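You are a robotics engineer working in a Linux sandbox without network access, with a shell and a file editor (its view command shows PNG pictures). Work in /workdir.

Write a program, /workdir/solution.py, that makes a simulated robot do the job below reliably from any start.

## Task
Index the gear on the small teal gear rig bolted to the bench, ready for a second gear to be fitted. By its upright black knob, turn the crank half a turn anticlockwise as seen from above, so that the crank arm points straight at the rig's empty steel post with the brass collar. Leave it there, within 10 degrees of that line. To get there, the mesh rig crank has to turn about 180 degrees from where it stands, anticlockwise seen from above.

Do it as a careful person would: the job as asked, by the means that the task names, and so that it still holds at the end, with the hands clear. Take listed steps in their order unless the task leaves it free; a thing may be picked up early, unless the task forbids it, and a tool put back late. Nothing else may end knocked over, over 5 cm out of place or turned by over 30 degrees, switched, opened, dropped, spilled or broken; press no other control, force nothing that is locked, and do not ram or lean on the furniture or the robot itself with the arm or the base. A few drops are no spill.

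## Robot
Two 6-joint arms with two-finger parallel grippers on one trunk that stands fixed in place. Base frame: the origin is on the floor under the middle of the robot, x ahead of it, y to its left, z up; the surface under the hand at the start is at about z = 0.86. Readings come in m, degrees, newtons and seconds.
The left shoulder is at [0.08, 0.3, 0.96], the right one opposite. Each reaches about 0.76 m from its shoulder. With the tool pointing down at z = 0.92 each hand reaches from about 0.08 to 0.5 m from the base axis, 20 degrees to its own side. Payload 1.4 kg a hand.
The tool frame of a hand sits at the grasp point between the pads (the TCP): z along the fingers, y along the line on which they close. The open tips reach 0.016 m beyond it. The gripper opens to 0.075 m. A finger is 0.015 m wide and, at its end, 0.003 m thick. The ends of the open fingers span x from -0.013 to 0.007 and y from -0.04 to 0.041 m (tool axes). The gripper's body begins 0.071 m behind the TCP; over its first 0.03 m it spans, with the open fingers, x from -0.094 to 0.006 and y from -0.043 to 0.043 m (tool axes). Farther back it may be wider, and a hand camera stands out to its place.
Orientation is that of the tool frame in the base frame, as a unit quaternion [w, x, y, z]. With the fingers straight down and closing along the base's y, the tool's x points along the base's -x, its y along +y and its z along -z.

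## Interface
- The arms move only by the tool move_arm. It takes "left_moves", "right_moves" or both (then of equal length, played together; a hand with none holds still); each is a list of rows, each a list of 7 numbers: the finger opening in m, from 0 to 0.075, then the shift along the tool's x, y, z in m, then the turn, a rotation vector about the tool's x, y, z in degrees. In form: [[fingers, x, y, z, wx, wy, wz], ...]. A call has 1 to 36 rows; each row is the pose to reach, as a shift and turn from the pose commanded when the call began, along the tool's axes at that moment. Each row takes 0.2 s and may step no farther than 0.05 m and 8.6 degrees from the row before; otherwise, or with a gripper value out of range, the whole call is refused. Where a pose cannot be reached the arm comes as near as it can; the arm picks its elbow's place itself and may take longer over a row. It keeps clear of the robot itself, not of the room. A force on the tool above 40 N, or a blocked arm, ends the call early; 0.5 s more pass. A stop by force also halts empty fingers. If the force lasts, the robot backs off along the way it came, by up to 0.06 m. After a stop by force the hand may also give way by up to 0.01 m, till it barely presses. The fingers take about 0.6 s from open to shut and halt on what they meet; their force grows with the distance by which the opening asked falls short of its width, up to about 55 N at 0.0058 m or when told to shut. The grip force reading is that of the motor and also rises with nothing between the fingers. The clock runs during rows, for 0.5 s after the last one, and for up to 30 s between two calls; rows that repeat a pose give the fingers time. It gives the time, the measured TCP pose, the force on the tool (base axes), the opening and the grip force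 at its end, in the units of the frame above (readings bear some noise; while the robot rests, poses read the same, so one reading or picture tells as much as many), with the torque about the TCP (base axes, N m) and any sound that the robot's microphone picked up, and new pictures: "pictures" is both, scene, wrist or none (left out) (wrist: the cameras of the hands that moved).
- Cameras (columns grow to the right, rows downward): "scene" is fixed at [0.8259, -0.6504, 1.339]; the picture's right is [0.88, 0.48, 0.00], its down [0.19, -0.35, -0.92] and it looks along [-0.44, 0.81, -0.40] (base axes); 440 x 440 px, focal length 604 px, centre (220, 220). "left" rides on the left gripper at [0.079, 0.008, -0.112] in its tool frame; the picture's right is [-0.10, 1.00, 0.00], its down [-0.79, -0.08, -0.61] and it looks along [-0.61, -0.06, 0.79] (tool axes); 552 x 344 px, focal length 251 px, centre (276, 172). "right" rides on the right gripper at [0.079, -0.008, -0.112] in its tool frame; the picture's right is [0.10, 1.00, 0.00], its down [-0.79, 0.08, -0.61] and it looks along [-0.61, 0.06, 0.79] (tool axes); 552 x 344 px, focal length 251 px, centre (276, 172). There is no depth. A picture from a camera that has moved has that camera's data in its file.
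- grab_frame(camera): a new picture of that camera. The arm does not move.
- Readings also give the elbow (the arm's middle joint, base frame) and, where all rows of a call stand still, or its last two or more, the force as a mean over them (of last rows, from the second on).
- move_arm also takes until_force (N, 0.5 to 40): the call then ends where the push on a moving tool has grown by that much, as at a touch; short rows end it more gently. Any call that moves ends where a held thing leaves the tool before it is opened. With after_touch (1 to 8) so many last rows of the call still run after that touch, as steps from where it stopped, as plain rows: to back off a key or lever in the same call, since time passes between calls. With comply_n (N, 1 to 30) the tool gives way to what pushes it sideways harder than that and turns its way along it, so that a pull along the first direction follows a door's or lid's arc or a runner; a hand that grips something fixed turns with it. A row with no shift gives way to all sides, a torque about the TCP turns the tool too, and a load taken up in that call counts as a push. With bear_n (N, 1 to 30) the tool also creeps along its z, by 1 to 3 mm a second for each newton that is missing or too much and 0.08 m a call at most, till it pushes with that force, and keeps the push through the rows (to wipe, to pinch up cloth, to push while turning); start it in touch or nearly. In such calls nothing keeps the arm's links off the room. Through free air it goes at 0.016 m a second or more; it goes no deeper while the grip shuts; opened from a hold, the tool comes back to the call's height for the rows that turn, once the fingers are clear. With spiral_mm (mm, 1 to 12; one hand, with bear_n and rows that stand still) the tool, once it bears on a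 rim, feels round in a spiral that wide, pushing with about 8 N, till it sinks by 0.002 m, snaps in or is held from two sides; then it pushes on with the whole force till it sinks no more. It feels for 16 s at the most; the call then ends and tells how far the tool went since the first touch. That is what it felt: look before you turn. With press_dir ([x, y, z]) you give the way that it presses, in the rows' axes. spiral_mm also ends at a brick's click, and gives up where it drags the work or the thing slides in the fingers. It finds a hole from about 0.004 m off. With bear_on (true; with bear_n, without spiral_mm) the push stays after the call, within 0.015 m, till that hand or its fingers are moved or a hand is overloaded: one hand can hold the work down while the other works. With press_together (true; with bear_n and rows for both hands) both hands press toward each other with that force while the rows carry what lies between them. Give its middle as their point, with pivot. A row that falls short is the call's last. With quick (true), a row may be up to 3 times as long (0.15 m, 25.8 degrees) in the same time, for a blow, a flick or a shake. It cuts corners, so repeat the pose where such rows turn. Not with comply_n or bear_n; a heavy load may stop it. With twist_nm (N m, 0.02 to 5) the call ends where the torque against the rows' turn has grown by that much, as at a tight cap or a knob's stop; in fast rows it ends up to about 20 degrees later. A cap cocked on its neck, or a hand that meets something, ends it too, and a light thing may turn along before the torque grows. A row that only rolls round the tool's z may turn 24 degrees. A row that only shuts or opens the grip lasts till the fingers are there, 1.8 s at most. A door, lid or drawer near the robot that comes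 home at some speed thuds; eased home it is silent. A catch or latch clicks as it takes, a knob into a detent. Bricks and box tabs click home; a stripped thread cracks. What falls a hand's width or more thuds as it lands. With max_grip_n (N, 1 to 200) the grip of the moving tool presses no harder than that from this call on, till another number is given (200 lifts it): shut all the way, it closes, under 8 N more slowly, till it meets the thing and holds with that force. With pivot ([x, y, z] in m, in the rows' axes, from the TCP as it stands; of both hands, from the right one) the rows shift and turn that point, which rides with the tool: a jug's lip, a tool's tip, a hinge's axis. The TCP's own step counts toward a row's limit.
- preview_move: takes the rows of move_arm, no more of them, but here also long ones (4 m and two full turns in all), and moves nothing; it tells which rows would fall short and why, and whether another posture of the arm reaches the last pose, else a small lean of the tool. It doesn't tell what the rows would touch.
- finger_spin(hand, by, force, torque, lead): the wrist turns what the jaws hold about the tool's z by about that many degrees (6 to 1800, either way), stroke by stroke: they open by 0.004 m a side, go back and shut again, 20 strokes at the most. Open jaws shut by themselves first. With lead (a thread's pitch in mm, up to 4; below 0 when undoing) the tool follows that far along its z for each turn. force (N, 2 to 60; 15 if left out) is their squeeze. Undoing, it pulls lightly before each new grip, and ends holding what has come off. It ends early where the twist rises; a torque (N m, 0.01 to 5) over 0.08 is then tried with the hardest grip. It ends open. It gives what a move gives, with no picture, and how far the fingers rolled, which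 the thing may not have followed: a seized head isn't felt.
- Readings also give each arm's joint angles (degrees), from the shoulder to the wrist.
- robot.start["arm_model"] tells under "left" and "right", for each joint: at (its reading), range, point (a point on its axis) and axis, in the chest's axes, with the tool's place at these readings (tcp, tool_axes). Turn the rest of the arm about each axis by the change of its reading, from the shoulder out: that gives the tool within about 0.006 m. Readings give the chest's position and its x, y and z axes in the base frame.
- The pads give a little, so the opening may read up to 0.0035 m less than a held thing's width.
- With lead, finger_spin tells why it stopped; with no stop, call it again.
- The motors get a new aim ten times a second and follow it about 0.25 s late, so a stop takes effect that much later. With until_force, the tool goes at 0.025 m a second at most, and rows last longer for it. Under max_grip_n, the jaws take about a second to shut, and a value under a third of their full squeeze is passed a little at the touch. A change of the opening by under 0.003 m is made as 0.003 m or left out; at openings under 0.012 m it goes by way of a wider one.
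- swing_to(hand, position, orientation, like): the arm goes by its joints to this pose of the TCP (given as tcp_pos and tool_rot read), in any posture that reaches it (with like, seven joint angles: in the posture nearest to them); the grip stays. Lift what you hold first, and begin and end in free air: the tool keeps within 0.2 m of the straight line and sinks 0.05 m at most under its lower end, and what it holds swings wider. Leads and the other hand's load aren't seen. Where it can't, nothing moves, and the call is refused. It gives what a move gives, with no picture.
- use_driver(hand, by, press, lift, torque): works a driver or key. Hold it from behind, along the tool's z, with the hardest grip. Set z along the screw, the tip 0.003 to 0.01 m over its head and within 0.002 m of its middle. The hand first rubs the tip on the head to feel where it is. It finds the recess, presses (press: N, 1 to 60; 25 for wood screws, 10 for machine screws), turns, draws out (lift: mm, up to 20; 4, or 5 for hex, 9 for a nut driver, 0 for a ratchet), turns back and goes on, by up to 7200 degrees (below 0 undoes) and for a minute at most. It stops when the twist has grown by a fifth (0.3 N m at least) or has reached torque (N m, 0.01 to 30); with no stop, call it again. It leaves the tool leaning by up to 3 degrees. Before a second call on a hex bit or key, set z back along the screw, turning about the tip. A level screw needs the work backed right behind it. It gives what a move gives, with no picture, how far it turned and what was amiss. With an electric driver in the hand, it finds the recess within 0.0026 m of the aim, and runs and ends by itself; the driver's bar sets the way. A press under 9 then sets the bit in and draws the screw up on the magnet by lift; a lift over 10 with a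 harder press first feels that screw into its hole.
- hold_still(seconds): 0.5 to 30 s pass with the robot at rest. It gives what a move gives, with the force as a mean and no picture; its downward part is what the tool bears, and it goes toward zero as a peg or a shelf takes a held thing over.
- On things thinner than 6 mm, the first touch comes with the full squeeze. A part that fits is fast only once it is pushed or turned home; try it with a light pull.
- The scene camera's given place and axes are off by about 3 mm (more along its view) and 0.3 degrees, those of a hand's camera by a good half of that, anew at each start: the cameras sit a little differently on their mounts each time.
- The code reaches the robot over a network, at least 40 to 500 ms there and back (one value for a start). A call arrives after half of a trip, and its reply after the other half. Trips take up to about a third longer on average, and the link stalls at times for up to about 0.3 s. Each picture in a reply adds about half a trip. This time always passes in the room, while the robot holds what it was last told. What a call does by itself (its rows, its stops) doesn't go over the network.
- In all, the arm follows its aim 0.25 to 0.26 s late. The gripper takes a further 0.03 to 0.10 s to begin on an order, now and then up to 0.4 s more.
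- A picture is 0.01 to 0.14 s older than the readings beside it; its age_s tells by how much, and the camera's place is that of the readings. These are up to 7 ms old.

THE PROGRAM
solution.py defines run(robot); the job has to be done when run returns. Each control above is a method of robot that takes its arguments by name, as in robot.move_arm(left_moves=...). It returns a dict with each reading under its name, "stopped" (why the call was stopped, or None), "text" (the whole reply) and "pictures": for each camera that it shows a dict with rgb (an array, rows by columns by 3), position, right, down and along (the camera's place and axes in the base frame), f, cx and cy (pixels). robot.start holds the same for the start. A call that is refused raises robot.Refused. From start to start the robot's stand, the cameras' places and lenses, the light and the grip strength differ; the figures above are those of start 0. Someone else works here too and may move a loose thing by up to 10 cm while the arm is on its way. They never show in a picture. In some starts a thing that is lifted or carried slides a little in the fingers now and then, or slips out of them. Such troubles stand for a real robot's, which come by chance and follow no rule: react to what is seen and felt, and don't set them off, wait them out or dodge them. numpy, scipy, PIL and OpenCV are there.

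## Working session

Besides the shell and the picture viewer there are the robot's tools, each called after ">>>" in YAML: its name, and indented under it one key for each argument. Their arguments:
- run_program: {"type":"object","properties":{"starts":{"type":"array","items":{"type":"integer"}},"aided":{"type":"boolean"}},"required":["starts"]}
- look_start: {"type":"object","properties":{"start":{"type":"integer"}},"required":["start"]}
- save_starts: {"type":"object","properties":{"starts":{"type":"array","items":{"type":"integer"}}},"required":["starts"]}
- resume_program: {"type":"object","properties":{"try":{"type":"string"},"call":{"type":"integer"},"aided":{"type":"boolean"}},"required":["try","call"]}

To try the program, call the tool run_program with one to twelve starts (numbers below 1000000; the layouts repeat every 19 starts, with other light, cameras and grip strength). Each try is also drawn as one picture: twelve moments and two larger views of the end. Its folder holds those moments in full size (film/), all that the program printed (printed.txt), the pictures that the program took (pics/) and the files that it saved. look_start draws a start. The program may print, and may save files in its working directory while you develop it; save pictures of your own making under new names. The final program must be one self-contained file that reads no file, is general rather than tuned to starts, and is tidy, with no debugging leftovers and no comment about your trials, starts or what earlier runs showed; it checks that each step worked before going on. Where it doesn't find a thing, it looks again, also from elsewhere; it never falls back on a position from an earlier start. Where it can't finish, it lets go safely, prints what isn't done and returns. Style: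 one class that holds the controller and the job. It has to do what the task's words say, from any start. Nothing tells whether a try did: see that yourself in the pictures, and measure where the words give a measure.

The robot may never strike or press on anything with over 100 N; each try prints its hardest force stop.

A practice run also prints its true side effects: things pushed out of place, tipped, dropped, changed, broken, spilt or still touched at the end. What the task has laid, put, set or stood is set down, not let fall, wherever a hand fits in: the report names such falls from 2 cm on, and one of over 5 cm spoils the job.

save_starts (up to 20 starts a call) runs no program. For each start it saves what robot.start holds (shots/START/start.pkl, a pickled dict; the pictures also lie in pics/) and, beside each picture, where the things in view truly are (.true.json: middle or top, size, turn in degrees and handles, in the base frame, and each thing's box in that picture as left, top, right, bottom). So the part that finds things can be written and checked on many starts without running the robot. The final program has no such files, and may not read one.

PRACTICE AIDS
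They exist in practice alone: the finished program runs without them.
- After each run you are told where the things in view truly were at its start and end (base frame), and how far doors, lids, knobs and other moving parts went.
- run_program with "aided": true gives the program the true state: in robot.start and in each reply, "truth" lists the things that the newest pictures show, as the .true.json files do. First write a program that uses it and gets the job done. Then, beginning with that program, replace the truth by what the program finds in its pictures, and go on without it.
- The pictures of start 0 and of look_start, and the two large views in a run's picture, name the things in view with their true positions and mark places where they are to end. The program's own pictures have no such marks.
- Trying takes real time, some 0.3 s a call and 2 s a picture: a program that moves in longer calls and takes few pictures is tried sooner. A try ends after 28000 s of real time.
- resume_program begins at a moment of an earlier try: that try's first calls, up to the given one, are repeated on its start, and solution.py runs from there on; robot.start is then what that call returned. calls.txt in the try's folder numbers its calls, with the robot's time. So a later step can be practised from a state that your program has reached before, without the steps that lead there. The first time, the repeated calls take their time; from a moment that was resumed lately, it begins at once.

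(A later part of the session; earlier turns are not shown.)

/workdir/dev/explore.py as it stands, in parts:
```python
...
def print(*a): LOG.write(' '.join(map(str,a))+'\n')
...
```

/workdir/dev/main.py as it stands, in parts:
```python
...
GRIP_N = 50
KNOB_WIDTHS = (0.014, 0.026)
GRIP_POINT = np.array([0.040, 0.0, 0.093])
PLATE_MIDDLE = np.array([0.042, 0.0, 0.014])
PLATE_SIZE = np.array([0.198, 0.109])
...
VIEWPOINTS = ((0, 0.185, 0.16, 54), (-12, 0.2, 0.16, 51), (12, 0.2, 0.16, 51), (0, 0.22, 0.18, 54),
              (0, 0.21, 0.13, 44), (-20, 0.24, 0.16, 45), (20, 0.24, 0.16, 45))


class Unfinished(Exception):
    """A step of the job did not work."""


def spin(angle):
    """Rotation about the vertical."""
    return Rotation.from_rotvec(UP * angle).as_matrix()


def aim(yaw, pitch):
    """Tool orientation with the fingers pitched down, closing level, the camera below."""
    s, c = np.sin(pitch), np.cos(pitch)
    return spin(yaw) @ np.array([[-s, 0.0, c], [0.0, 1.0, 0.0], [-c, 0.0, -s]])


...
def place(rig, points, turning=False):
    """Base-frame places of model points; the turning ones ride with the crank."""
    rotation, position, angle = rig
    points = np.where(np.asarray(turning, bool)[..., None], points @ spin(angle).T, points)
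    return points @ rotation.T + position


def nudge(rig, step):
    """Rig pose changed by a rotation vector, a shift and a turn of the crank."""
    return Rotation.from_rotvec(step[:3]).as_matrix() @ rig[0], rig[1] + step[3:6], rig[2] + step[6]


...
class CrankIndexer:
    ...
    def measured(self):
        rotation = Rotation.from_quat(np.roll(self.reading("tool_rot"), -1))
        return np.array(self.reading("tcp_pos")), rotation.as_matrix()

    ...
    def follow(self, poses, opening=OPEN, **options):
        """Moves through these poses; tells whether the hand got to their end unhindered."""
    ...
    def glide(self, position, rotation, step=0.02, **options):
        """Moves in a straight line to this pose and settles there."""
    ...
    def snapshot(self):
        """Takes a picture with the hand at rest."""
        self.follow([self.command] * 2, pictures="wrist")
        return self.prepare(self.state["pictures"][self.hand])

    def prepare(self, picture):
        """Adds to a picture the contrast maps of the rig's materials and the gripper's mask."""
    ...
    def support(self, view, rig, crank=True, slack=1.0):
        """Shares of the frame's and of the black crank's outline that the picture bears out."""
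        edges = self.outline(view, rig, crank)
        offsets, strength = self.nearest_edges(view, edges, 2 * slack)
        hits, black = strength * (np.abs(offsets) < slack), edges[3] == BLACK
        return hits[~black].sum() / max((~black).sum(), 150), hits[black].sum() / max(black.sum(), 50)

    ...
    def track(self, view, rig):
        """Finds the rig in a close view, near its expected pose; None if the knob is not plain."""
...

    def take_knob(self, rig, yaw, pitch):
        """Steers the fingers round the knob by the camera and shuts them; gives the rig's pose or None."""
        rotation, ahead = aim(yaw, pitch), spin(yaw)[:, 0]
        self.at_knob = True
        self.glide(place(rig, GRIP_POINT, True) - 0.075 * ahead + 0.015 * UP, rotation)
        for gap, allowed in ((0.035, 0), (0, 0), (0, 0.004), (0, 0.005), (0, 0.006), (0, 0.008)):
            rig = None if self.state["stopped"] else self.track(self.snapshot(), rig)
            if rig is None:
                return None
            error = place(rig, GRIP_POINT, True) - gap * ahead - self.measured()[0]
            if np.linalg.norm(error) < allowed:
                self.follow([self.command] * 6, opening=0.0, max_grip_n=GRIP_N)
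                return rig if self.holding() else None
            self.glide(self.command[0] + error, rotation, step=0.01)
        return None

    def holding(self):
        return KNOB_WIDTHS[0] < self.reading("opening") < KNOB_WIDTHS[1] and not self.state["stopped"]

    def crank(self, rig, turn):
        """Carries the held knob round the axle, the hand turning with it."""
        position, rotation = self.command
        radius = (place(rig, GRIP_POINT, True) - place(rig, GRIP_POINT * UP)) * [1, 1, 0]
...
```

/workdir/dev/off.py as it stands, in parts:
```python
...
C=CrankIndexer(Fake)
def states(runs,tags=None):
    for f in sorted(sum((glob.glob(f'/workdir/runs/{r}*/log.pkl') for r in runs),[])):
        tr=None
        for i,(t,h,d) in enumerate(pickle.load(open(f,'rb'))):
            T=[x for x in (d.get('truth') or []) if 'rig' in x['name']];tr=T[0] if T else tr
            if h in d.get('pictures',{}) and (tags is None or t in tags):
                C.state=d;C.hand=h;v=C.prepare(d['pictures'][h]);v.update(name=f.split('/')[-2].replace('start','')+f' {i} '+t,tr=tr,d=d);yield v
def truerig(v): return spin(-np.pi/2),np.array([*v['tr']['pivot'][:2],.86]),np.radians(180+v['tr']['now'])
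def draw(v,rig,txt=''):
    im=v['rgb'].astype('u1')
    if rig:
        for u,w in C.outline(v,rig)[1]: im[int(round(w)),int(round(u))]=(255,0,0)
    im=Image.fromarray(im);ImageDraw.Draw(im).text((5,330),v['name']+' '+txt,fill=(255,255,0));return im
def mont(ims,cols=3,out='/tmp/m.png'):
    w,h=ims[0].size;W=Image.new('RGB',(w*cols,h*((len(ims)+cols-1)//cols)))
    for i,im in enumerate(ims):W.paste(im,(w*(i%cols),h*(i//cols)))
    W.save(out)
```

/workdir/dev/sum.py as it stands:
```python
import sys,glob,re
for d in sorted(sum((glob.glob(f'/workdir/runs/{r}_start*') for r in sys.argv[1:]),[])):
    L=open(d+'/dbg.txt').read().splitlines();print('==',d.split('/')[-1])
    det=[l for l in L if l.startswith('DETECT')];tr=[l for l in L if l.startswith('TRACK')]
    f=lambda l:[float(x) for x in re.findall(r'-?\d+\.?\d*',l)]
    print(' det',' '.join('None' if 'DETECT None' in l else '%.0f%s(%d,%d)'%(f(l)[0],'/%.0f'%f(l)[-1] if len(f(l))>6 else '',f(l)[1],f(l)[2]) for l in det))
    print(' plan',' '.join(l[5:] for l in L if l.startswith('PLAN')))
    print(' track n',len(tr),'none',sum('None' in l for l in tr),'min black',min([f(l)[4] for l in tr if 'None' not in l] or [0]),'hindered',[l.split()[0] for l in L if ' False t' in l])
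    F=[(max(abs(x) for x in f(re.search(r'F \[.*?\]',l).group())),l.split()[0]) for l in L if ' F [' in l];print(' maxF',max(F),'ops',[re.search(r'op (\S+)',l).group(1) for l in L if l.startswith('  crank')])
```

```bash
cd /workdir/dev; cat > t9.py <<'E'
from off import *
rng=np.random.default_rng(3);E=[];ims=[];none=0
for v in states(sys.argv[1].split(','),['take_knob']):
    T=truerig(v);p,R=C.measured();main.FAIR_FIT=0
    c=[C.track(v,nudge(T,np.r_[0,0,0,0,0,dz,0])) for dz in(0,.012)];ref=max(c,key=lambda r:C.support(v,r,slack=1.5)[1]);k0=place(ref,GRIP_POINT,True);main.FAIR_FIT=.45
    for k in range(2):
        pic=dict(v['d']['pictures'][C.hand]);g=rng.uniform(.6,1.35)*rng.uniform(.88,1.12,3)**[1,.6,1];b=rng.uniform(.3,1.2);ns=rng.uniform(0,5)
        im=cv2.GaussianBlur(pic['rgb'].astype('f4'),(0,0),b)*g+rng.normal(0,ns,pic['rgb'].shape);pic['rgb']=np.clip(im,0,255).astype('u1')
        w=C.prepare(pic);w['name']=v['name'];far=np.linalg.norm(k0-p)>.055
        r=C.track(w,nudge(T,np.r_[0,0,0,k0-place(T,GRIP_POINT,True)+rng.uniform(-1,1,3)*(.018 if far else .008),rng.normal(0,.03)]))
        if r is None: none+=1;print(v['name'],'None');ims.append((-99,draw(w,ref)));continue
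        e=R.T@(place(r,GRIP_POINT,True)-k0)*1000;E.append(e);ims.append((-np.abs(e).max(),draw(w,r,str(e))))
        if np.abs(e).max()>5: print(v['name'],e,C.support(w,r,slack=1.5))
print(len(E),none,np.percentile(E,[0,5,50,95,100],axis=0))
mont([i for _,i in sorted(ims,key=lambda x:x[0])[:6]])
E
python3 t9.py 009,010; cd ..; cat dev/main.py dev/hooks.py > solution.py
```

```text
126 0 [[-0.58 -0.25 -1.22]
 [-0.39 -0.14 -0.4 ]
 [-0.05 -0.01  0.18]
 [ 0.37  0.12  0.82]
 [ 0.85  0.3   1.24]]
```

>>> run_program:
  starts: [101,102,103,104,105,106,107,108]

```text
start 101: the program ran to its end; ended at 129 s after 57 calls; force stops 0; side effects: none; picture: runs/011_start101/film.png
truly, at the start (base frame, m): mesh rig crank middle [0.66, -0.041, 0.9], turned to 0.0 degrees (shut 0.0, open 360.0); ink pad middle [0.46, -0.45, 0.868], turned -90.0 degrees; 15 mm spanner middle [0.57, 0.355, 0.864], turned -88.0 degrees; sponge middle [0.605, -0.25, 0.876]; steel parts tray middle [0.6, 0.17, 0.871], turned -90.0 degrees; bench scale tare button middle [0.594, -0.515, 0.879], slid to -0.0 (shut 0.0, open 0.002); new change gear middle [0.7, 0.3, 0.866], turned -90.0 degrees; steel tender panel middle [0.6, 0.54, 0.861], turned -90.0 degrees; bench scale middle [0.68, -0.46, 0.869], turned -90.0 degrees; oily eccentric middle [0.73, 0.52, 0.868], turned -40.0 degrees; job card middle [0.63, -0.63, 0.861], turned -87.0 degrees; thin slide block middle [0.76, 0.05, 0.865], turned -86.0 degrees; sanding block middle [0.605, 0.695, 0.875], turned -2.0 degrees
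truly, at the end (base frame, m): mesh rig crank middle [0.66, -0.055, 0.9], turned to 180.1 degrees (shut 0.0, open 360.0); 15 mm spanner middle [0.57, 0.355, 0.864], turned -88.0 degrees; sponge middle [0.605, -0.25, 0.876]; steel parts tray middle [0.6, 0.17, 0.871], turned -90.0 degrees; new change gear middle [0.7, 0.3, 0.866], turned -90.0 degrees; steel tender panel middle [0.6, 0.54, 0.861], turned -90.0 degrees; thick slide block middle [0.76, -0.012, 0.867], turned -95.0 degrees; pot of small nuts middle [0.74, -0.32, 0.898], turned -90.0 degrees; thin slide block middle [0.76, 0.05, 0.865], turned -86.0 degrees; gauge lifting knob middle [0.866, -0.165, 1.041], slid to -0.0 (shut 0.0, open 0.024); oily eccentric middle [0.73, 0.52, 0.868], turned -40.0 degrees; test pump lever middle [0.865, 0.047, 1.052], turned to -0.0 degrees (shut 0.0, open 40.0); weighing dish middle [0.83, -0.31, 0.878], turned -90.0 degrees; let-off valve middle [0.912, -0.045, 0.93], turned to 0.0 degrees (shut 0.0, open 90.0); sanding block middle [0.605, 0.695, 0.875], turned -2.0 degrees
truly, parts that move: mesh rig crank turns from 0 (shut) to 360 (open) degrees: 0 at the start, 0 to 180.1 on the way, 180.1 at the end; bench scale tare button slides from 0 (shut) to 2 (open) mm: -0 at the start, -0 to -0 on the way, -0 at the end; gauge lifting knob slides from 0 (shut) to 24 (open) mm: -0 at the start, -0 to -0 on the way, -0 at the end; test pump lever turns from 0 (shut) to 40 (open) degrees: -0 at the start, -0 to -0 on the way, -0 at the end; let-off valve turns from 0 (shut) to 90 (open) degrees: 0 at the start, 0 to 0 on the way, 0 at the end; pump ram slides from 0 (shut) to 32 (open) mm: 0 at the start, 0 to 0 on the way, 0 at the end
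Done: the crank points at the post, 0.3 degrees off the line.

start 102: the program ran to its end; ended at 156 s after 77 calls; force stops 0; side effects: none; picture: runs/011_start102/film.png
truly, at the start (base frame, m): mesh rig crank middle [0.71, 0.009, 0.9], turned to 0.0 degrees (shut 0.0, open 360.0); ink pad middle [0.51, -0.4, 0.868], turned -90.0 degrees; 15 mm spanner middle [0.62, 0.405, 0.864], turned -88.0 degrees; steel parts tray middle [0.65, 0.22, 0.871], turned -90.0 degrees; sponge middle [0.655, -0.2, 0.876]; bench scale middle [0.73, -0.41, 0.869], turned -90.0 degrees; new change gear middle [0.75, 0.35, 0.866], turned -90.0 degrees; steel tender panel middle [0.65, 0.59, 0.861], turned -90.0 degrees; job card middle [0.68, -0.58, 0.861], turned -87.0 degrees
truly, at the end (base frame, m): mesh rig crank middle [0.71, -0.005, 0.9], turned to 180.4 degrees (shut 0.0, open 360.0); sponge middle [0.655, -0.2, 0.876]; 15 mm spanner middle [0.62, 0.405, 0.864], turned -88.0 degrees; steel parts tray middle [0.65, 0.22, 0.871], turned -90.0 degrees; thick slide block middle [0.81, 0.038, 0.867], turned -95.0 degrees; pot of small nuts middle [0.79, -0.27, 0.898], turned -90.0 degrees; thin slide block middle [0.81, 0.1, 0.865], turned -86.0 degrees; ink pad middle [0.51, -0.4, 0.868], turned -90.0 degrees; new change gear middle [0.75, 0.35, 0.866], turned -90.0 degrees; gauge lifting knob middle [0.916, -0.115, 1.041], slid to -0.0 (shut 0.0, open 0.024); steel tender panel middle [0.65, 0.59, 0.861], turned -90.0 degrees; test pump lever middle [0.915, 0.097, 1.052], turned to -0.0 degrees (shut 0.0, open 40.0); bench scale middle [0.73, -0.41, 0.869], turned -90.0 degrees; weighing dish middle [0.88, -0.26, 0.878], turned -90.0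 degrees; bench scale tare button middle [0.644, -0.465, 0.879], slid to -0.0 (shut 0.0, open 0.002); let-off valve middle [0.962, 0.005, 0.93], turned to 0.0 degrees (shut 0.0, open 90.0)
truly, parts that move: mesh rig crank turns from 0 (shut) to 360 (open) degrees: 0 at the start, -1.5 to 180.4 on the way, 180.4 at the end; gauge lifting knob slides from 0 (shut) to 24 (open) mm: -0 at the start, -0 to -0 on the way, -0 at the end; test pump lever turns from 0 (shut) to 40 (open) degrees: -0 at the start, -0 to -0 on the way, -0 at the end; let-off valve turns from 0 (shut) to 90 (open) degrees: 0 at the start, 0 to 0 on the way, 0 at the end; pump ram slides from 0 (shut) to 32 (open) mm: 0 at the start, 0 to 0 on the way, 0 at the end; bench scale tare button slides from 0 (shut) to 2 (open) mm: -0 at the start, -0 to -0 on the way, -0 at the end; pressure needle turns from 0 (shut) to 270 (open) degrees: 0 at the start, 0 to 0 on the way, 0 at the end; vice jaw slides from 0 (shut) to 80 (open) mm: 0 at the start, 0 to 0 on the way, 0 at the end
Done: the crank points at the post, 1.0 degrees off the line.

start 103: the program ran to its end; ended at 116 s after 53 calls; force stops 0; side effects: none; picture: runs/011_start103/film.png
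truly, at the start (base frame, m): mesh rig crank middle [0.71, -0.041, 0.9], turned to 0.0 degrees (shut 0.0, open 360.0); ink pad middle [0.51, -0.45, 0.868], turned -90.0 degrees; 15 mm spanner middle [0.62, 0.355, 0.864], turned -88.0 degrees; sponge middle [0.655, -0.25, 0.876]; steel parts tray middle [0.65, 0.17, 0.871], turned -90.0 degrees; bench scale tare button middle [0.644, -0.515, 0.879], slid to -0.0 (shut 0.0, open 0.002); steel tender panel middle [0.65, 0.54, 0.861], turned -90.0 degrees; new change gear middle [0.75, 0.3, 0.866], turned -90.0 degrees; bench scale middle [0.73, -0.46, 0.869], turned -90.0 degrees; job card middle [0.68, -0.63, 0.861], turned -87.0 degrees; oily eccentric middle [0.78, 0.52, 0.868], turned -40.0 degrees
truly, at the end (base frame, m): mesh rig crank middle [0.71, -0.055, 0.9], turned to 179.8 degrees (shut 0.0, open 360.0); sponge middle [0.655, -0.25, 0.876]; 15 mm spanner middle [0.62, 0.355, 0.864], turned -88.0 degrees; steel parts tray middle [0.65, 0.17, 0.871], turned -90.0 degrees; thick slide block middle [0.81, -0.012, 0.867], turned -95.0 degrees; pot of small nuts middle [0.79, -0.32, 0.898], turned -90.0 degrees; thin slide block middle [0.81, 0.05, 0.865], turned -86.0 degrees; steel tender panel middle [0.65, 0.54, 0.861], turned -90.0 degrees; new change gear middle [0.75, 0.3, 0.866], turned -90.0 degrees; gauge lifting knob middle [0.916, -0.165, 1.041], slid to -0.0 (shut 0.0, open 0.024); test pump lever middle [0.915, 0.047, 1.052], turned to -0.0 degrees (shut 0.0, open 40.0); weighing dish middle [0.88, -0.31, 0.878], turned -90.0 degrees; let-off valve middle [0.962, -0.045, 0.93], turned to 0.0 degrees (shut 0.0, open 90.0); oily eccentric middle [0.78, 0.52, 0.868], turned -40.0 degrees; pump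 ram middle [0.915, 0.13, 0.973], slid to 0.0 (shut 0.0, open 0.032)
truly, parts that move: mesh rig crank turns from 0 (shut) to 360 (open) degrees: 0 at the start, 0 to 179.8 on the way, 179.8 at the end; bench scale tare button slides from 0 (shut) to 2 (open) mm: -0 at the start, -0 to -0 on the way, -0 at the end; gauge lifting knob slides from 0 (shut) to 24 (open) mm: -0 at the start, -0 to -0 on the way, -0 at the end; test pump lever turns from 0 (shut) to 40 (open) degrees: -0 at the start, -0 to -0 on the way, -0 at the end; pump ram slides from 0 (shut) to 32 (open) mm: 0 at the start, 0 to 0 on the way, 0 at the end; let-off valve turns from 0 (shut) to 90 (open) degrees: 0 at the start, 0 to 0 on the way, 0 at the end; gauge needle turns from 0 (shut) to 350 (open) degrees: -0 at the start, -0 to -0 on the way, -0 at the end; degreaser spray trigger turns from 0 (shut) to 20 (open) degrees: -0 at the start, -0 to -0 on the way, -0 at the end
Done: the crank points at the post, 0.6 degrees off the line.

start 104: the program ran to its end; ended at 155 s after 74 calls; force stops 0; side effects: none; picture: runs/011_start104/film.png
truly, at the start (base frame, m): mesh rig crank middle [0.66, -0.041, 0.9], turned to 0.0 degrees (shut 0.0, open 360.0); ink pad middle [0.46, -0.45, 0.868], turned -90.0 degrees; 15 mm spanner middle [0.57, 0.355, 0.864], turned -88.0 degrees; sponge middle [0.605, -0.25, 0.876]; steel parts tray middle [0.6, 0.17, 0.871], turned -90.0 degrees; bench scale tare button middle [0.594, -0.515, 0.879], slid to -0.0 (shut 0.0, open 0.002); top tool chest drawer middle [0.466, 0.11, 0.665], slid to 0.0 (shut 0.0, open 0.375); new change gear middle [0.7, 0.3, 0.866], turned -90.0 degrees; steel tender panel middle [0.6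, 0.54, 0.861], turned -90.0 degrees; bench scale middle [0.68, -0.46, 0.869], turned -90.0 degrees; job card middle [0.63, -0.63, 0.861], turned -87.0 degrees; oily eccentric middle [0.73, 0.52, 0.868], turned -40.0 degrees; weighing dish middle [0.83, -0.31, 0.878], turned -90.0 degrees; thin slide block middle [0.76, 0.05, 0.865], turned -86.0 degrees
truly, at the end (base frame, m): mesh rig crank middle [0.66, -0.055, 0.9], turned to 180.3 degrees (shut 0.0, open 360.0); 15 mm spanner middle [0.57, 0.355, 0.864], turned -88.0 degrees; sponge middle [0.605, -0.25, 0.876]; steel parts tray middle [0.6, 0.17, 0.871], turned -90.0 degrees; top tool chest drawer middle [0.466, 0.11, 0.665], slid to 0.0 (shut 0.0, open 0.375); new change gear middle [0.7, 0.3, 0.866], turned -90.0 degrees; steel tender panel middle [0.6, 0.54, 0.861], turned -90.0 degrees; thick slide block middle [0.76, -0.012, 0.867], turned -95.0 degrees; pot of small nuts middle [0.74, -0.32, 0.898], turned -90.0 degrees; thin slide block middle [0.76, 0.05, 0.865], turned -86.0 degrees; ink pad middle [0.46, -0.45, 0.868], turned -90.0 degrees; gauge lifting knob middle [0.866, -0.165, 1.041], slid to -0.0 (shut 0.0, open 0.024); oily eccentric middle [0.73, 0.52, 0.868], turned -40.0 degrees; test pump lever middle [0.865, 0.047, 1.052], turned to -0.0 degrees (shut 0.0, open 40.0); weighing dish middle [0.83, -0.31, 0.878], turned -90.0 degrees; bench scale middle [0.68, -0.46, 0.869], turned -90.0 degrees
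truly, parts that move: mesh rig crank turns from 0 (shut) to 360 (open) degrees: 0 at the start, 0 to 180.3 on the way, 180.3 at the end; bench scale tare button slides from 0 (shut) to 2 (open) mm: -0 at the start, -0 to -0 on the way, -0 at the end; top tool chest drawer slides from 0 (shut) to 375 (open) mm: 0 at the start, 0 to 0 on the way, 0 at the end; gauge lifting knob slides from 0 (shut) to 24 (open) mm: -0 at the start, -0 to -0 on the way, -0 at the end; test pump lever turns from 0 (shut) to 40 (open) degrees: -0 at the start, -0 to -0 on the way, -0 at the end; pump ram slides from 0 (shut) to 32 (open) mm: 0 at the start, 0 to 0 on the way, 0 at the end; let-off valve turns from 0 (shut) to 90 (open) degrees: 0 at the start, 0 to 0 on the way, 0 at the end
Done: the crank points at the post, 0.3 degrees off the line.

start 105: the program ran to its end; ended at 143 s after 66 calls; force stops 0; side effects: none; picture: runs/011_start105/film.png
truly, at the start (base frame, m): mesh rig crank middle [0.71, 0.009, 0.9], turned to 0.0 degrees (shut 0.0, open 360.0); ink pad middle [0.51, -0.4, 0.868], turned -90.0 degrees; 15 mm spanner middle [0.62, 0.405, 0.864], turned -88.0 degrees; steel parts tray middle [0.65, 0.22, 0.871], turned -90.0 degrees; sponge middle [0.655, -0.2, 0.876]; bench scale tare button middle [0.644, -0.465, 0.879], slid to -0.0 (shut 0.0, open 0.002); bench scale middle [0.73, -0.41, 0.869], turned -90.0 degrees; new change gear middle [0.75, 0.35, 0.866], turned -90.0 degrees; steel tender panel middle [0.65, 0.59, 0.861], turned -90.0 degrees; pot of small nuts middle [0.79, -0.27, 0.898], turned -90.0 degrees; job card middle [0.68, -0.58, 0.861], turned -87.0 degrees
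truly, at the end (base frame, m): mesh rig crank middle [0.71, -0.005, 0.9], turned to 181.7 degrees (shut 0.0, open 360.0); sponge middle [0.655, -0.2, 0.876]; 15 mm spanner middle [0.62, 0.405, 0.864], turned -88.0 degrees; steel parts tray middle [0.65, 0.22, 0.871], turned -90.0 degrees; thick slide block middle [0.81, 0.038, 0.867], turned -95.0 degrees; pot of small nuts middle [0.79, -0.27, 0.898], turned -90.0 degrees; thin slide block middle [0.81, 0.1, 0.865], turned -86.0 degrees; ink pad middle [0.51, -0.4, 0.868], turned -90.0 degrees; gauge lifting knob middle [0.916, -0.115, 1.041], slid to -0.0 (shut 0.0, open 0.024); new change gear middle [0.75, 0.35, 0.866], turned -90.0 degrees; steel tender panel middle [0.65, 0.59, 0.861], turned -90.0 degrees; weighing dish middle [0.88, -0.26, 0.878], turned -90.0 degrees; bench scale middle [0.73, -0.41, 0.869], turned -90.0 degrees; test pump lever middle [0.915, 0.097, 1.052], turned to -0.0 degrees (shut 0.0, open 40.0); bench scale tare button middle [0.644, -0.465, 0.879], slid to -0.0 (shut 0.0, open 0.002); let-off valve middle [0.962, 0.005, 0.93], turned to 0.0 degrees (shut 0.0, open 90.0)
truly, parts that move: mesh rig crank turns from 0 (shut) to 360 (open) degrees: 0 at the start, 0 to 181.7 on the way, 181.7 at the end; bench scale tare button slides from 0 (shut) to 2 (open) mm: -0 at the start, -0 to -0 on the way, -0 at the end; gauge lifting knob slides from 0 (shut) to 24 (open) mm: -0 at the start, -0 to -0 on the way, -0 at the end; test pump lever turns from 0 (shut) to 40 (open) degrees: -0 at the start, -0 to -0 on the way, -0 at the end; let-off valve turns from 0 (shut) to 90 (open) degrees: 0 at the start, 0 to 0 on the way, 0 at the end; pump ram slides from 0 (shut) to 32 (open) mm: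 0 at the start, 0 to 0 on the way, 0 at the end; pressure needle turns from 0 (shut) to 270 (open) degrees: 0 at the start, 0 to 0 on the way, 0 at the end; vice jaw slides from 0 (shut) to 80 (open) mm: 0 at the start, 0 to 0 on the way, 0 at the end
Done: the crank points at the post, 1.5 degrees off the line.

start 106: the program ran to its end; ended at 131 s after 71 calls; force stops 0; side effects: none; picture: runs/011_start106/film.png
truly, at the start (base frame, m): mesh rig crank middle [0.71, -0.041, 0.9], turned to 0.0 degrees (shut 0.0, open 360.0); ink pad middle [0.51, -0.45, 0.868], turned -90.0 degrees; 15 mm spanner middle [0.62, 0.355, 0.864], turned -88.0 degrees; sponge middle [0.655, -0.25, 0.876]; steel parts tray middle [0.65, 0.17, 0.871], turned -90.0 degrees; bench scale tare button middle [0.644, -0.515, 0.879], slid to -0.0 (shut 0.0, open 0.002); steel tender panel middle [0.65, 0.54, 0.861], turned -90.0 degrees; new change gear middle [0.75, 0.3, 0.866], turned -90.0 degrees; bench scale middle [0.73, -0.46, 0.869], turned -90.0 degrees; job card middle [0.68, -0.63, 0.861], turned -87.0 degrees; oily eccentric middle [0.78, 0.52, 0.868], turned -40.0 degrees
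truly, at the end (base frame, m): mesh rig crank middle [0.71, -0.055, 0.9], turned to 178.2 degrees (shut 0.0, open 360.0); sponge middle [0.655, -0.25, 0.876]; 15 mm spanner middle [0.62, 0.355, 0.864], turned -88.0 degrees; steel parts tray middle [0.65, 0.17, 0.871], turned -90.0 degrees; thick slide block middle [0.81, -0.012, 0.867], turned -95.0 degrees; pot of small nuts middle [0.79, -0.32, 0.898], turned -90.0 degrees; steel tender panel middle [0.65, 0.54, 0.861], turned -90.0 degrees; thin slide block middle [0.81, 0.05, 0.865], turned -86.0 degrees; new change gear middle [0.75, 0.3, 0.866], turned -90.0 degrees; gauge lifting knob middle [0.916, -0.165, 1.041], slid to -0.0 (shut 0.0, open 0.024); test pump lever middle [0.915, 0.047, 1.052], turned to -0.0 degrees (shut 0.0, open 40.0); weighing dish middle [0.88, -0.31, 0.878], turned -90.0 degrees; let-off valve middle [0.962, -0.045, 0.93], turned to 0.0 degrees (shut 0.0, open 90.0); oily eccentric middle [0.78, 0.52, 0.868], turned -40.0 degrees
truly, parts that move: mesh rig crank turns from 0 (shut) to 360 (open) degrees: 0 at the start, -0.9 to 178.2 on the way, 178.2 at the end; bench scale tare button slides from 0 (shut) to 2 (open) mm: -0 at the start, -0 to -0 on the way, -0 at the end; gauge lifting knob slides from 0 (shut) to 24 (open) mm: -0 at the start, -0 to -0 on the way, -0 at the end; test pump lever turns from 0 (shut) to 40 (open) degrees: -0 at the start, -0 to -0 on the way, -0 at the end; let-off valve turns from 0 (shut) to 90 (open) degrees: 0 at the start, 0 to 0 on the way, 0 at the end; pump ram slides from 0 (shut) to 32 (open) mm: 0 at the start, 0 to 0 on the way, 0 at the end; degreaser spray trigger turns from 0 (shut) to 20 (open) degrees: -0 at the start, -0 to -0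 on the way, -0 at the end
Done: the crank points at the post, 1.5 degrees off the line.

start 107: the program ran to its end; ended at 143 s after 65 calls; force stops 0; side effects: none; picture: runs/011_start107/film.png
truly, at the start (base frame, m): mesh rig crank middle [0.66, -0.041, 0.9], turned to 0.0 degrees (shut 0.0, open 360.0); ink pad middle [0.46, -0.45, 0.868], turned -90.0 degrees; 15 mm spanner middle [0.57, 0.355, 0.864], turned -88.0 degrees; sponge middle [0.605, -0.25, 0.876]; steel parts tray middle [0.6, 0.17, 0.871], turned -90.0 degrees; bench scale tare button middle [0.594, -0.515, 0.879], slid to -0.0 (shut 0.0, open 0.002); new change gear middle [0.7, 0.3, 0.866], turned -90.0 degrees; steel tender panel middle [0.6, 0.54, 0.861], turned -90.0 degrees; bench scale middle [0.68, -0.46, 0.869], turned -90.0 degrees; oily eccentric middle [0.73, 0.52, 0.868], turned -40.0 degrees; job card middle [0.63, -0.63, 0.861], turned -87.0 degrees; thin slide block middle [0.76, 0.05, 0.865], turned -86.0 degrees; sanding block middle [0.605, 0.695, 0.875], turned -2.0 degrees
truly, at the end (base frame, m): mesh rig crank middle [0.66, -0.055, 0.9], turned to 180.4 degrees (shut 0.0, open 360.0); 15 mm spanner middle [0.57, 0.355, 0.864], turned -88.0 degrees; sponge middle [0.605, -0.25, 0.876]; steel parts tray middle [0.6, 0.17, 0.871], turned -90.0 degrees; new change gear middle [0.7, 0.3, 0.866], turned -90.0 degrees; steel tender panel middle [0.6, 0.54, 0.861], turned -90.0 degrees; thick slide block middle [0.76, -0.012, 0.867], turned -95.0 degrees; pot of small nuts middle [0.74, -0.32, 0.898], turned -90.0 degrees; thin slide block middle [0.76, 0.05, 0.865], turned -86.0 degrees; gauge lifting knob middle [0.866, -0.165,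 1.041], slid to -0.0 (shut 0.0, open 0.024); oily eccentric middle [0.73, 0.52, 0.868], turned -40.0 degrees; test pump lever middle [0.865, 0.047, 1.052], turned to -0.0 degrees (shut 0.0, open 40.0); weighing dish middle [0.83, -0.31, 0.878], turned -90.0 degrees; let-off valve middle [0.912, -0.045, 0.93], turned to 0.0 degrees (shut 0.0, open 90.0); sanding block middle [0.605, 0.695, 0.875], turned -2.0 degrees
truly, parts that move: mesh rig crank turns from 0 (shut) to 360 (open) degrees: 0 at the start, -0.7 to 180.4 on the way, 180.4 at the end; bench scale tare button slides from 0 (shut) to 2 (open) mm: -0 at the start, -0 to -0 on the way, -0 at the end; gauge lifting knob slides from 0 (shut) to 24 (open) mm: -0 at the start, -0 to -0 on the way, -0 at the end; test pump lever turns from 0 (shut) to 40 (open) degrees: -0 at the start, -0 to -0 on the way, -0 at the end; let-off valve turns from 0 (shut) to 90 (open) degrees: 0 at the start, 0 to 0 on the way, 0 at the end; pump ram slides from 0 (shut) to 32 (open) mm: 0 at the start, 0 to 0 on the way, 0 at the end
Done: the crank points at the post, 0.0 degrees off the line.

start 108: the program ran to its end; ended at 196 s after 96 calls; force stops 0; side effects: none; picture: runs/011_start108/film.png
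truly, at the start (base frame, m): mesh rig crank middle [0.71, 0.009, 0.9], turned to 0.0 degrees (shut 0.0, open 360.0); ink pad middle [0.51, -0.4, 0.868], turned -90.0 degrees; 15 mm spanner middle [0.62, 0.405, 0.864], turned -88.0 degrees; steel parts tray middle [0.65, 0.22, 0.871], turned -90.0 degrees; sponge middle [0.655, -0.2, 0.876]; bench scale tare button middle [0.644, -0.465, 0.879], slid to -0.0 (shut 0.0, open 0.002); bench scale middle [0.73, -0.41, 0.869], turned -90.0 degrees; new change gear middle [0.75, 0.35, 0.866], turned -90.0 degrees; steel tender panel middle [0.65, 0.59, 0.861], turned -90.0 degrees; job card middle [0.68, -0.58, 0.861], turned -87.0 degrees
truly, at the end (base frame, m): mesh rig crank middle [0.71, -0.005, 0.9], turned to 179.7 degrees (shut 0.0, open 360.0); sponge middle [0.655, -0.2, 0.876]; 15 mm spanner middle [0.62, 0.405, 0.864], turned -88.0 degrees; steel parts tray middle [0.65, 0.22, 0.871], turned -90.0 degrees; thick slide block middle [0.81, 0.038, 0.867], turned -95.0 degrees; pot of small nuts middle [0.79, -0.27, 0.898], turned -90.0 degrees; thin slide block middle [0.81, 0.1, 0.865], turned -86.0 degrees; ink pad middle [0.51, -0.4, 0.868], turned -90.0 degrees; new change gear middle [0.75, 0.35, 0.866], turned -90.0 degrees; gauge lifting knob middle [0.916, -0.115, 1.041], slid to -0.0 (shut 0.0, open 0.024); steel tender panel middle [0.65, 0.59, 0.861], turned -90.0 degrees; weighing dish middle [0.88, -0.26, 0.878], turned -90.0 degrees; bench scale middle [0.73, -0.41, 0.869], turned -90.0 degrees; test pump lever middle [0.915, 0.097, 1.052], turned to -0.0 degrees (shut 0.0, open 40.0); bench scale tare button middle [0.644, -0.465, 0.879], slid to -0.0 (shut 0.0, open 0.002); let-off valve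 middle [0.962, 0.005, 0.93], turned to 0.0 degrees (shut 0.0, open 90.0)
truly, parts that move: mesh rig crank turns from 0 (shut) to 360 (open) degrees: 0 at the start, 0 to 179.7 on the way, 179.7 at the end; bench scale tare button slides from 0 (shut) to 2 (open) mm: -0 at the start, -0 to -0 on the way, -0 at the end; test pump lever turns from 0 (shut) to 40 (open) degrees: -0 at the start, -0 to -0 on the way, -0 at the end; let-off valve turns from 0 (shut) to 90 (open) degrees: 0 at the start, 0 to 0 on the way, 0 at the end; pump ram slides from 0 (shut) to 32 (open) mm: 0 at the start, 0 to 0 on the way, 0 at the end; gauge lifting knob slides from 0 (shut) to 24 (open) mm: -0 at the start, -0 to -0 on the way, -0 at the end; pressure needle turns from 0 (shut) to 270 (open) degrees: 0 at the start, 0 to 0 on the way, 0 at the end; vice jaw slides from 0 (shut) to 80 (open) mm: 0 at the start, 0 to 0 on the way, 0 at the end
Done: the crank points at the post, 0.5 degrees off the line.
```

```bash
cd /workdir; python3 dev/sum.py 011
```

```text
== 011_start101
 det -0(91,91) -0(86,90) 44(90,85) 91(87,82) 138(90,85) 180(87,90)
 plan [45.  -0.4 30. ] [45.3 -0.2 30. ] [44.6  0.1 30. ] [42.4  1.1 30. ]
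 track n 14 none 0 min black 65.8 hindered []
 maxF (7.2, 'take_knob') ops ['0.0205', '0.0202', '0.0205', '0.0205']
== 011_start102
 det -0(88,92) -1(81,87) -1(90,82) 45(87,72) 89(89,82) 136(91,88) 136(80,83) 136(81,81) 181(80,85)
 plan [ 45.2 -39.1  26. ] [ 45.1 -47.3  26. ] [ 45.4 -47.5  22. ] [43.9 -5.5 26. ] [44.1 -5.4 22. ]
 track n 18 none 0 min black 79.1 hindered []
 maxF (12.5, 'inspect') ops ['0.0206', '0.0206', '0.0206', '0.0206']
== 011_start103
 det -0(86,90) -0(86,90) 43(83,87) 89(84,82) 134(84,87) 179(82,87)
 plan [45.  12.9 22. ] [45.6 -1.3 26. ] [45.4 -1.2 30. ] [45.9 -1.6 26. ]
 track n 12 none 0 min black 81.4 hindered []
 maxF (11.0, 'crank') ops ['0.0205', '0.0205', '0.0205', '0.0205']
== 011_start104
 det -0(90,90) -0(89,88) -0(91,89) 44(90,88) 90(90,90) 136(89,85) 180(90,86)
 plan [45.   0.2 30. ] [45.  14.4 30. ] [45.2  0.4 30. ] [45.   0.6 30. ] [43.8  1.  30. ]
 track n 20 none 0 min black 70.4 hindered []
 maxF (9.7, 'inspect') ops ['0.0207', '0.0203', '0.0207', '0.0203']
== 011_start105
 det -0(77,82) -0(78,85) -0(87,82) 47(88,76) 91(85,83) 91(76,76) 132(74,77) 182(76,83)
 plan [ 45.1 -39.4  26. ] [ 44.3 -47.1  26. ] [44.7  1.7 26. ] [47.8 -7.8 22. ]
 track n 15 none 0 min black 74.2 hindered []
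 maxF (12.7, 'inspect') ops ['0.0204', '0.0206', '0.0206', '0.0202']
== 011_start106
 det -0(91,96) -0(89,86) 41(90,89) 85(87,91) 131(89,97) 156(87,84) 178(87,85)
 plan [45.1  5.7 22. ] [46.3  5.2 30. ] [47.4 -3.4 30. ] [24.5  8.  30. ] [24.4  8.1 30. ]
 track n 18 none 0 min black 74.7 hindered []
 maxF (10.7, 'inspect') ops ['0.0204', '0.0205', '0.0205', '0.0205', '0.0205']
== 011_start107
 det -0(85,93) -0(83,90) 41(83,85) 88(85,81) 132(82,85) 156(82,80) 180(83,88)
 plan [45.1  0.9 30. ] [46.3  0.5 30. ] [46.2  0.6 30. ] [24.  11.5 30. ] [23.8 11.7 30. ]
 track n 15 none 0 min black 67.8 hindered []
 maxF (8.8, 'crank') ops ['0.0204', '0.0204', '0.0204', '0.0204', '0.0204']
== 011_start108
 det -0(91,93) -0(87,87) 0(90,87) 44(88,72) 44(86,74) 45(88,73) 88(85,86) 134(85,89) 134(89,95) 180(86,89)
 plan [ 44.9 -38.6  26. ] [ 45.3 -47.1  30. ] [ 45.2 -38.8  26. ] [ 45.1 -46.9  22. ] [ 46.1 -55.5  26. ] [46.5 -6.  22. ]
 track n 25 none 0 min black 80.6 hindered ['take_knob', 'take_knob']
 maxF (12.1, 'inspect') ops ['0.0206', '0.0206', '0.0206', '0.02']
```

```bash
cd /workdir; show(){ awk -v n=$2 '/^PLAN/{c++} c==n' runs/011_start$1/dbg.txt | grep -v -E 'inspect|let_go|DETECT' | awk '!(/take_knob/ && p ~ /take_knob/ && !/False/ && / op 0.07/){print} {p=$0}' | cut -c1-150; }; echo 102; show 102 4; echo 104; show 104 1; echo 108; show 108 2; show 108 3
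```

```text
102
PLAN [43.9 -5.5 26. ]
  take_knob True t 102.5 p [611. -28. 966.] err [-0.4 -2.8  5.3] [-0.1  0.   0.3] F [-1.5, -1.5, 1.3] 0.03 op 0.075 0.1 None None
TRACK (array([-7.2,  4.6, 79.6]), array([75.4, 87.9]), 'angle 136.1')
  take_knob True t 106.2 p [647. -25. 935.] err [-4.2 -0.6  3. ] [-0.4  0.3 -0.1] F [-7.3, -3.2, -0.5] -0.02 op 0.075 0.1 None None
TRACK (array([-22.1,  -2.8,  34.9]), array([69.7, 97.7]), 'angle 135.9')
  take_knob True t 109.9 p [690. -31. 944.] err [-1.3 -0.   7.3] [ 0.2 -0.7 -0.3] F [-8.1, -3.9, -0.5] -0.07 op 0.075 0.0 None None
TRACK (array([ 4. ,  6. , -9.5]), array([69.1, 98.8]), 'angle 135.6')
  take_knob True t 113.0 p [682. -28. 922.] err [ -0.2  -3.6 -14.9] [-1.1  1.5  0.2] F [7.5, 4.1, -0.1] 0.04 op 0.075 0.1 None None
TRACK (array([-19.7,   3.4,  -9.9]), array([62.7, 93.7]), 'angle 136.1')
  take_knob True t 116.4 p [683. -20. 972.] err [ 0.6  0.7 12.4] [ 0.5 -1.2  0.6] F [-6.4, -3.2, -0.4] 0.05 op 0.075 0.2 None None
TRACK (array([27.1, -2.9,  3.9]), array([ 0. , 81.3]), 'angle 136.1')
  take_knob True t 119.7 p [676. -23. 925.] err [ 0.9 -1.3 -8.2] [-0.7  0.9  0.5] F [8.6, 4.7, 1.1] 0.1 op 0.075 0.1 None None
TRACK (array([-20.7,  -3.2,   1.7]), array([63.5, 98. ]), 'angle 136.3')
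  take_knob True t 123.0 p [685. -24. 958.] err [-0.2  1.6  7. ] [ 0.2 -0.7 -0. ] F [-7.5, -4.3, -0.2] -0.05 op 0.075 0.0 None None
104
PLAN [45.   0.2 30. ]
  take_knob True t 10.9 p [585. -10. 976.] err [-1.7 -2.5  2.2] [-0.1  0.5  0.2] F [-4.3, -4.0, -1.0] 0.07 op 0.0749 0.0 None None
TRACK (array([-24.9,   6.8,  66.9]), array([86.5, 72.7]), 'angle 0.1')
  take_knob True t 14.6 p [621.   0. 966.] err [-1.5  0.9  5. ] [ 0.5 -0.5 -0.2] F [-8.1, -3.6, -2.0] -0.03 op 0.0749 0.1 None None
TRACK (array([-13.7,  -6.4,  32.5]), array([80., 75.]), 'angle 0.3')
  take_knob True t 18.1 p [657.  -6. 965.] err [-0.6  1.3  7.7] [ 0.6 -0.7 -0.3] F [-7.8, -4.6, -1.7] -0.04 op 0.0749 0.0 None None
TRACK (array([ 7.2, -0.4, -3.7]), array([45.5, 75.2]), 'angle 2.4')
  take_knob True t 21.1 p [651.  -8. 942.] err [  0.2  -0.1 -11.2] [-0.7  1.1 -0.2] F [7.9, 3.7, 0.5] -0.04 op 0.0749 0.1 None None
TRACK (array([-20.6,   3. ,  -7.5]), array([78.6, 93.2]), 'angle 0.1')
  take_knob True t 24.5 p [656.  -4. 985.] err [ 0.7  0.2 10.8] [ 0.6 -1.  -0.2] F [-7.4, -5.2, -2.1] -0.02 op 0.0749 0.1 None None
TRACK (array([22.6, -0.1,  8.9]), array([ 4.4, 88.7]), 'angle 1.1')
  take_knob True t 27.9 p [652.  -5. 942.] err [ 0.4 -1.3 -7.8] [-0.7  0.9 -0.2] F [5.9, 4.9, 0.6] -0.01 op 0.0749 0.1 None None
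TRACK (array([-19. ,   1.6,  -8.2]), array([77.8, 93.7]), 'angle 0.5')
  take_knob True t 31.3 p [656.  -3. 983.] err [ 1.2 -0.6 12.3] [ 0.6 -1.1 -0.2] F [-6.6, -3.9, -0.7] 0.01 op 0.0749 0.1 None None
108
PLAN [ 45.3 -47.1  30. ]
  take_knob True t 49.0 p [633.  86. 972.] err [-0.9 -0.5  8.6] [-0.2 -0.4  0.3] F [-0.4, -0.7, 1.5] 0.04 op 0.0751 0.0 None None
TRACK (array([-13. ,   1.3,  79. ]), array([78.5, 94. ]), 'angle 44.0')
  take_knob True t 52.9 p [662.  62. 939.] err [-1.   3.   3.4] [-0.2 -0.2 -0.2] F [-10.0, 2.5, -0.9] -0.05 op 0.0751 0.1 None None
TRACK (array([-25.9,  -5.3,  32.8]), array([69.7, 96.2]), 'angle 44.0')
  take_knob True t 56.8 p [687.  25. 952.] err [0.3 0.7 9.9] [-0.4 -1.  -0.4] F [-6.7, 1.7, -0.4] -0.05 op 0.0751 0.0 None None
TRACK (array([ 3.5, -1.9, -3.9]), array([74. , 88.5]), 'angle 44.0')
  take_knob True t 59.9 p [680.  29. 923.] err [ -1.9   1.8 -17.4] [ 0.5  1.7 -0.3] F [6.8, -2.1, -1.0] -0.03 op 0.0751 0.1 None None
TRACK (array([-23.6,   2.9,  -8.8]), array([61. , 85.6]), 'angle 44.2')
  take_knob False t 63.0 p [685.  25. 965.] err [0. 0. 0.] [0. 0. 0.] F [-4.6, 1.6, 0.2] -0.03 op 0.0751 0.0 None None
TRACK (array([14.9, -2.2,  0.8]), array([88.6, 87.5]), 'angle 43.9')
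  take_knob True t 66.4 p [677.  31. 934.] err [ -1.5   2.2 -17.9] [0.5 1.7 0. ] F [6.4, -1.4, -1.4] -0.03 op 0.0751 0.0 None None
TRACK (array([-15.1,   3.9,  -1.7]), array([66.9, 85.1]), 'angle 44.3')
  take_knob False t 69.3 p [685.  28. 965.] err [0. 0. 0.] [0. 0. 0.] F [3.8, -1.3, -0.1] 0.01 op 0.0751 0.0 None None
PLAN [ 45.2 -38.8  26. ]
  take_knob True t 79.0 p [629.  80. 972.] err [ 0.8 -1.7  9.7] [-0.1 -0.6  0.3] F [-1.9, -0.1, 0.8] 0.06 op 0.0751 0.0 None None
TRACK (array([-5.8, -1.6, 80.1]), array([74.7, 94.2]), 'angle 43.6')
  take_knob True t 82.9 p [656.  60. 938.] err [-2.2  3.6  4.1] [ 0.2  0.  -0.1] F [-6.7, 1.8, 0.2] -0.04 op 0.0751 0.1 None None
TRACK (array([-25.4,  -5.2,  36.4]), array([62.3, 94.5]), 'angle 44.6')
  take_knob True t 86.8 p [689.  26. 948.] err [-0.2  1.6  7.7] [-0.1 -0.8 -0.1] F [-8.4, 3.7, -1.7] -0.06 op 0.0751 0.0 None None
TRACK (array([ 3.3,  0.2, -3.1]), array([67. , 84.4]), 'angle 44.1')
  take_knob True t 90.0 p [686.  27. 937.] err [-0.1  0.1 -1.7] [ 0.2  0.  -0.1] F [5.6, -1.2, 1.3] -0.01 op 0.0751 0.0 None None
TRACK (array([-8. ,  1.8, -5.4]), array([58.8, 91.9]), 'angle 44.2')
  take_knob True t 93.0 p [684.  29. 934.] err [ -1.9   0.1 -14.4] [ 0.6  1.  -0.1] F [0.7, -0.6, -2.0] -0.05 op 0.0751 0.0 None None
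TRACK (array([-12. ,   2.4,  -5. ]), array([60.2, 98.2]), 'angle 44.3')
  take_knob True t 96.3 p [688.  29. 955.] err [-0.8 -1.8 -6.5] [0.3 0.3 0.1] F [-3.6, 1.4, -2.0] -0.02 op 0.0751 0.0 None None
TRACK (array([8.3, 1.1, 0.7]), array([61.5, 87.3]), 'angle 43.4')
  take_knob True t 99.4 p [685.  31. 945.] err [-1.4 -2.1 -8.8] [0.6 0.8 0.2] F [8.3, -3.0, 1.0] 0.04 op 0.0751 0.1 None None
```

```bash
cd /workdir; python3 - <<'E'
s=open('dev/main.py').read()
old=s[s.index("    def take_knob(self"):s.index("    def holding(self):")]
new='''    def take_knob(self, rig, yaw, pitch):
        """Steers the fingers round the knob by the camera and shuts them; gives the rig's pose or None."""
        rotation, heading = aim(yaw, pitch), spin(yaw)
        goal = place(rig, GRIP_POINT, True)
        self.at_knob = True
        for route in APPROACH:
            for back, above in route:
                offset = heading @ [-back, 0, above]
                self.glide(goal + offset, rotation, step=0.012)
                if self.state["stopped"]:
                    return None
            rig = self.track(self.snapshot(), rig)
            if rig is None:
                return None
            error = place(rig, GRIP_POINT, True) + offset - self.measured()[0]
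            if not offset.any() and np.abs(error @ heading).max() < GRIP_SLACK:
                self.follow([self.command] * 6, opening=0.0, max_grip_n=GRIP_N)
                return rig if self.holding() else None
            goal = self.command[0] - offset + error
        return None

'''
s=s.replace(old,new)
s=s.replace("GRIP_POINT = np.array([0.040, 0.0, 0.093])\n","GRIP_POINT = np.array([0.040, 0.0, 0.091])\nGRIP_SLACK = 0.007\n")
s=s.replace('''(-20, 0.24, 0.16, 45), (20, 0.24, 0.16, 45))
''','''(-20, 0.24, 0.16, 45), (20, 0.24, 0.16, 45))
# Routes to the knob as (distance behind it, height above it), with a look after each. They end
# level and forward, second tries too, so that the joints' friction leaves the same lag each time.
SECOND_TRY = ((0.05, 0.04), (0.07, 0.005), (0.035, 0), (0, 0))
APPROACH = (((0.09, 0.012),), ((0.065, 0), (0.035, 0)), ((0, 0),), SECOND_TRY, SECOND_TRY)
''')
open('dev/main.py','w').write(s)
t=open('dev/sum.py').read()
t+='''    print(' finals',' '.join('(%.0f %.0f %.0f)'%tuple(f(l)[:3]) for l in tr if 'None' not in l and abs(f(l)[2])<16))
    print(' mids',' '.join('(%.0f %.0f %.0f)'%tuple(f(l)[:3]) for l in tr if 'None' not in l and 16<=abs(f(l)[2])<55))
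'''
open('dev/sum.py','w').write(t)
E
cat dev/main.py dev/hooks.py > solution.py
```

```text
(no output)
```

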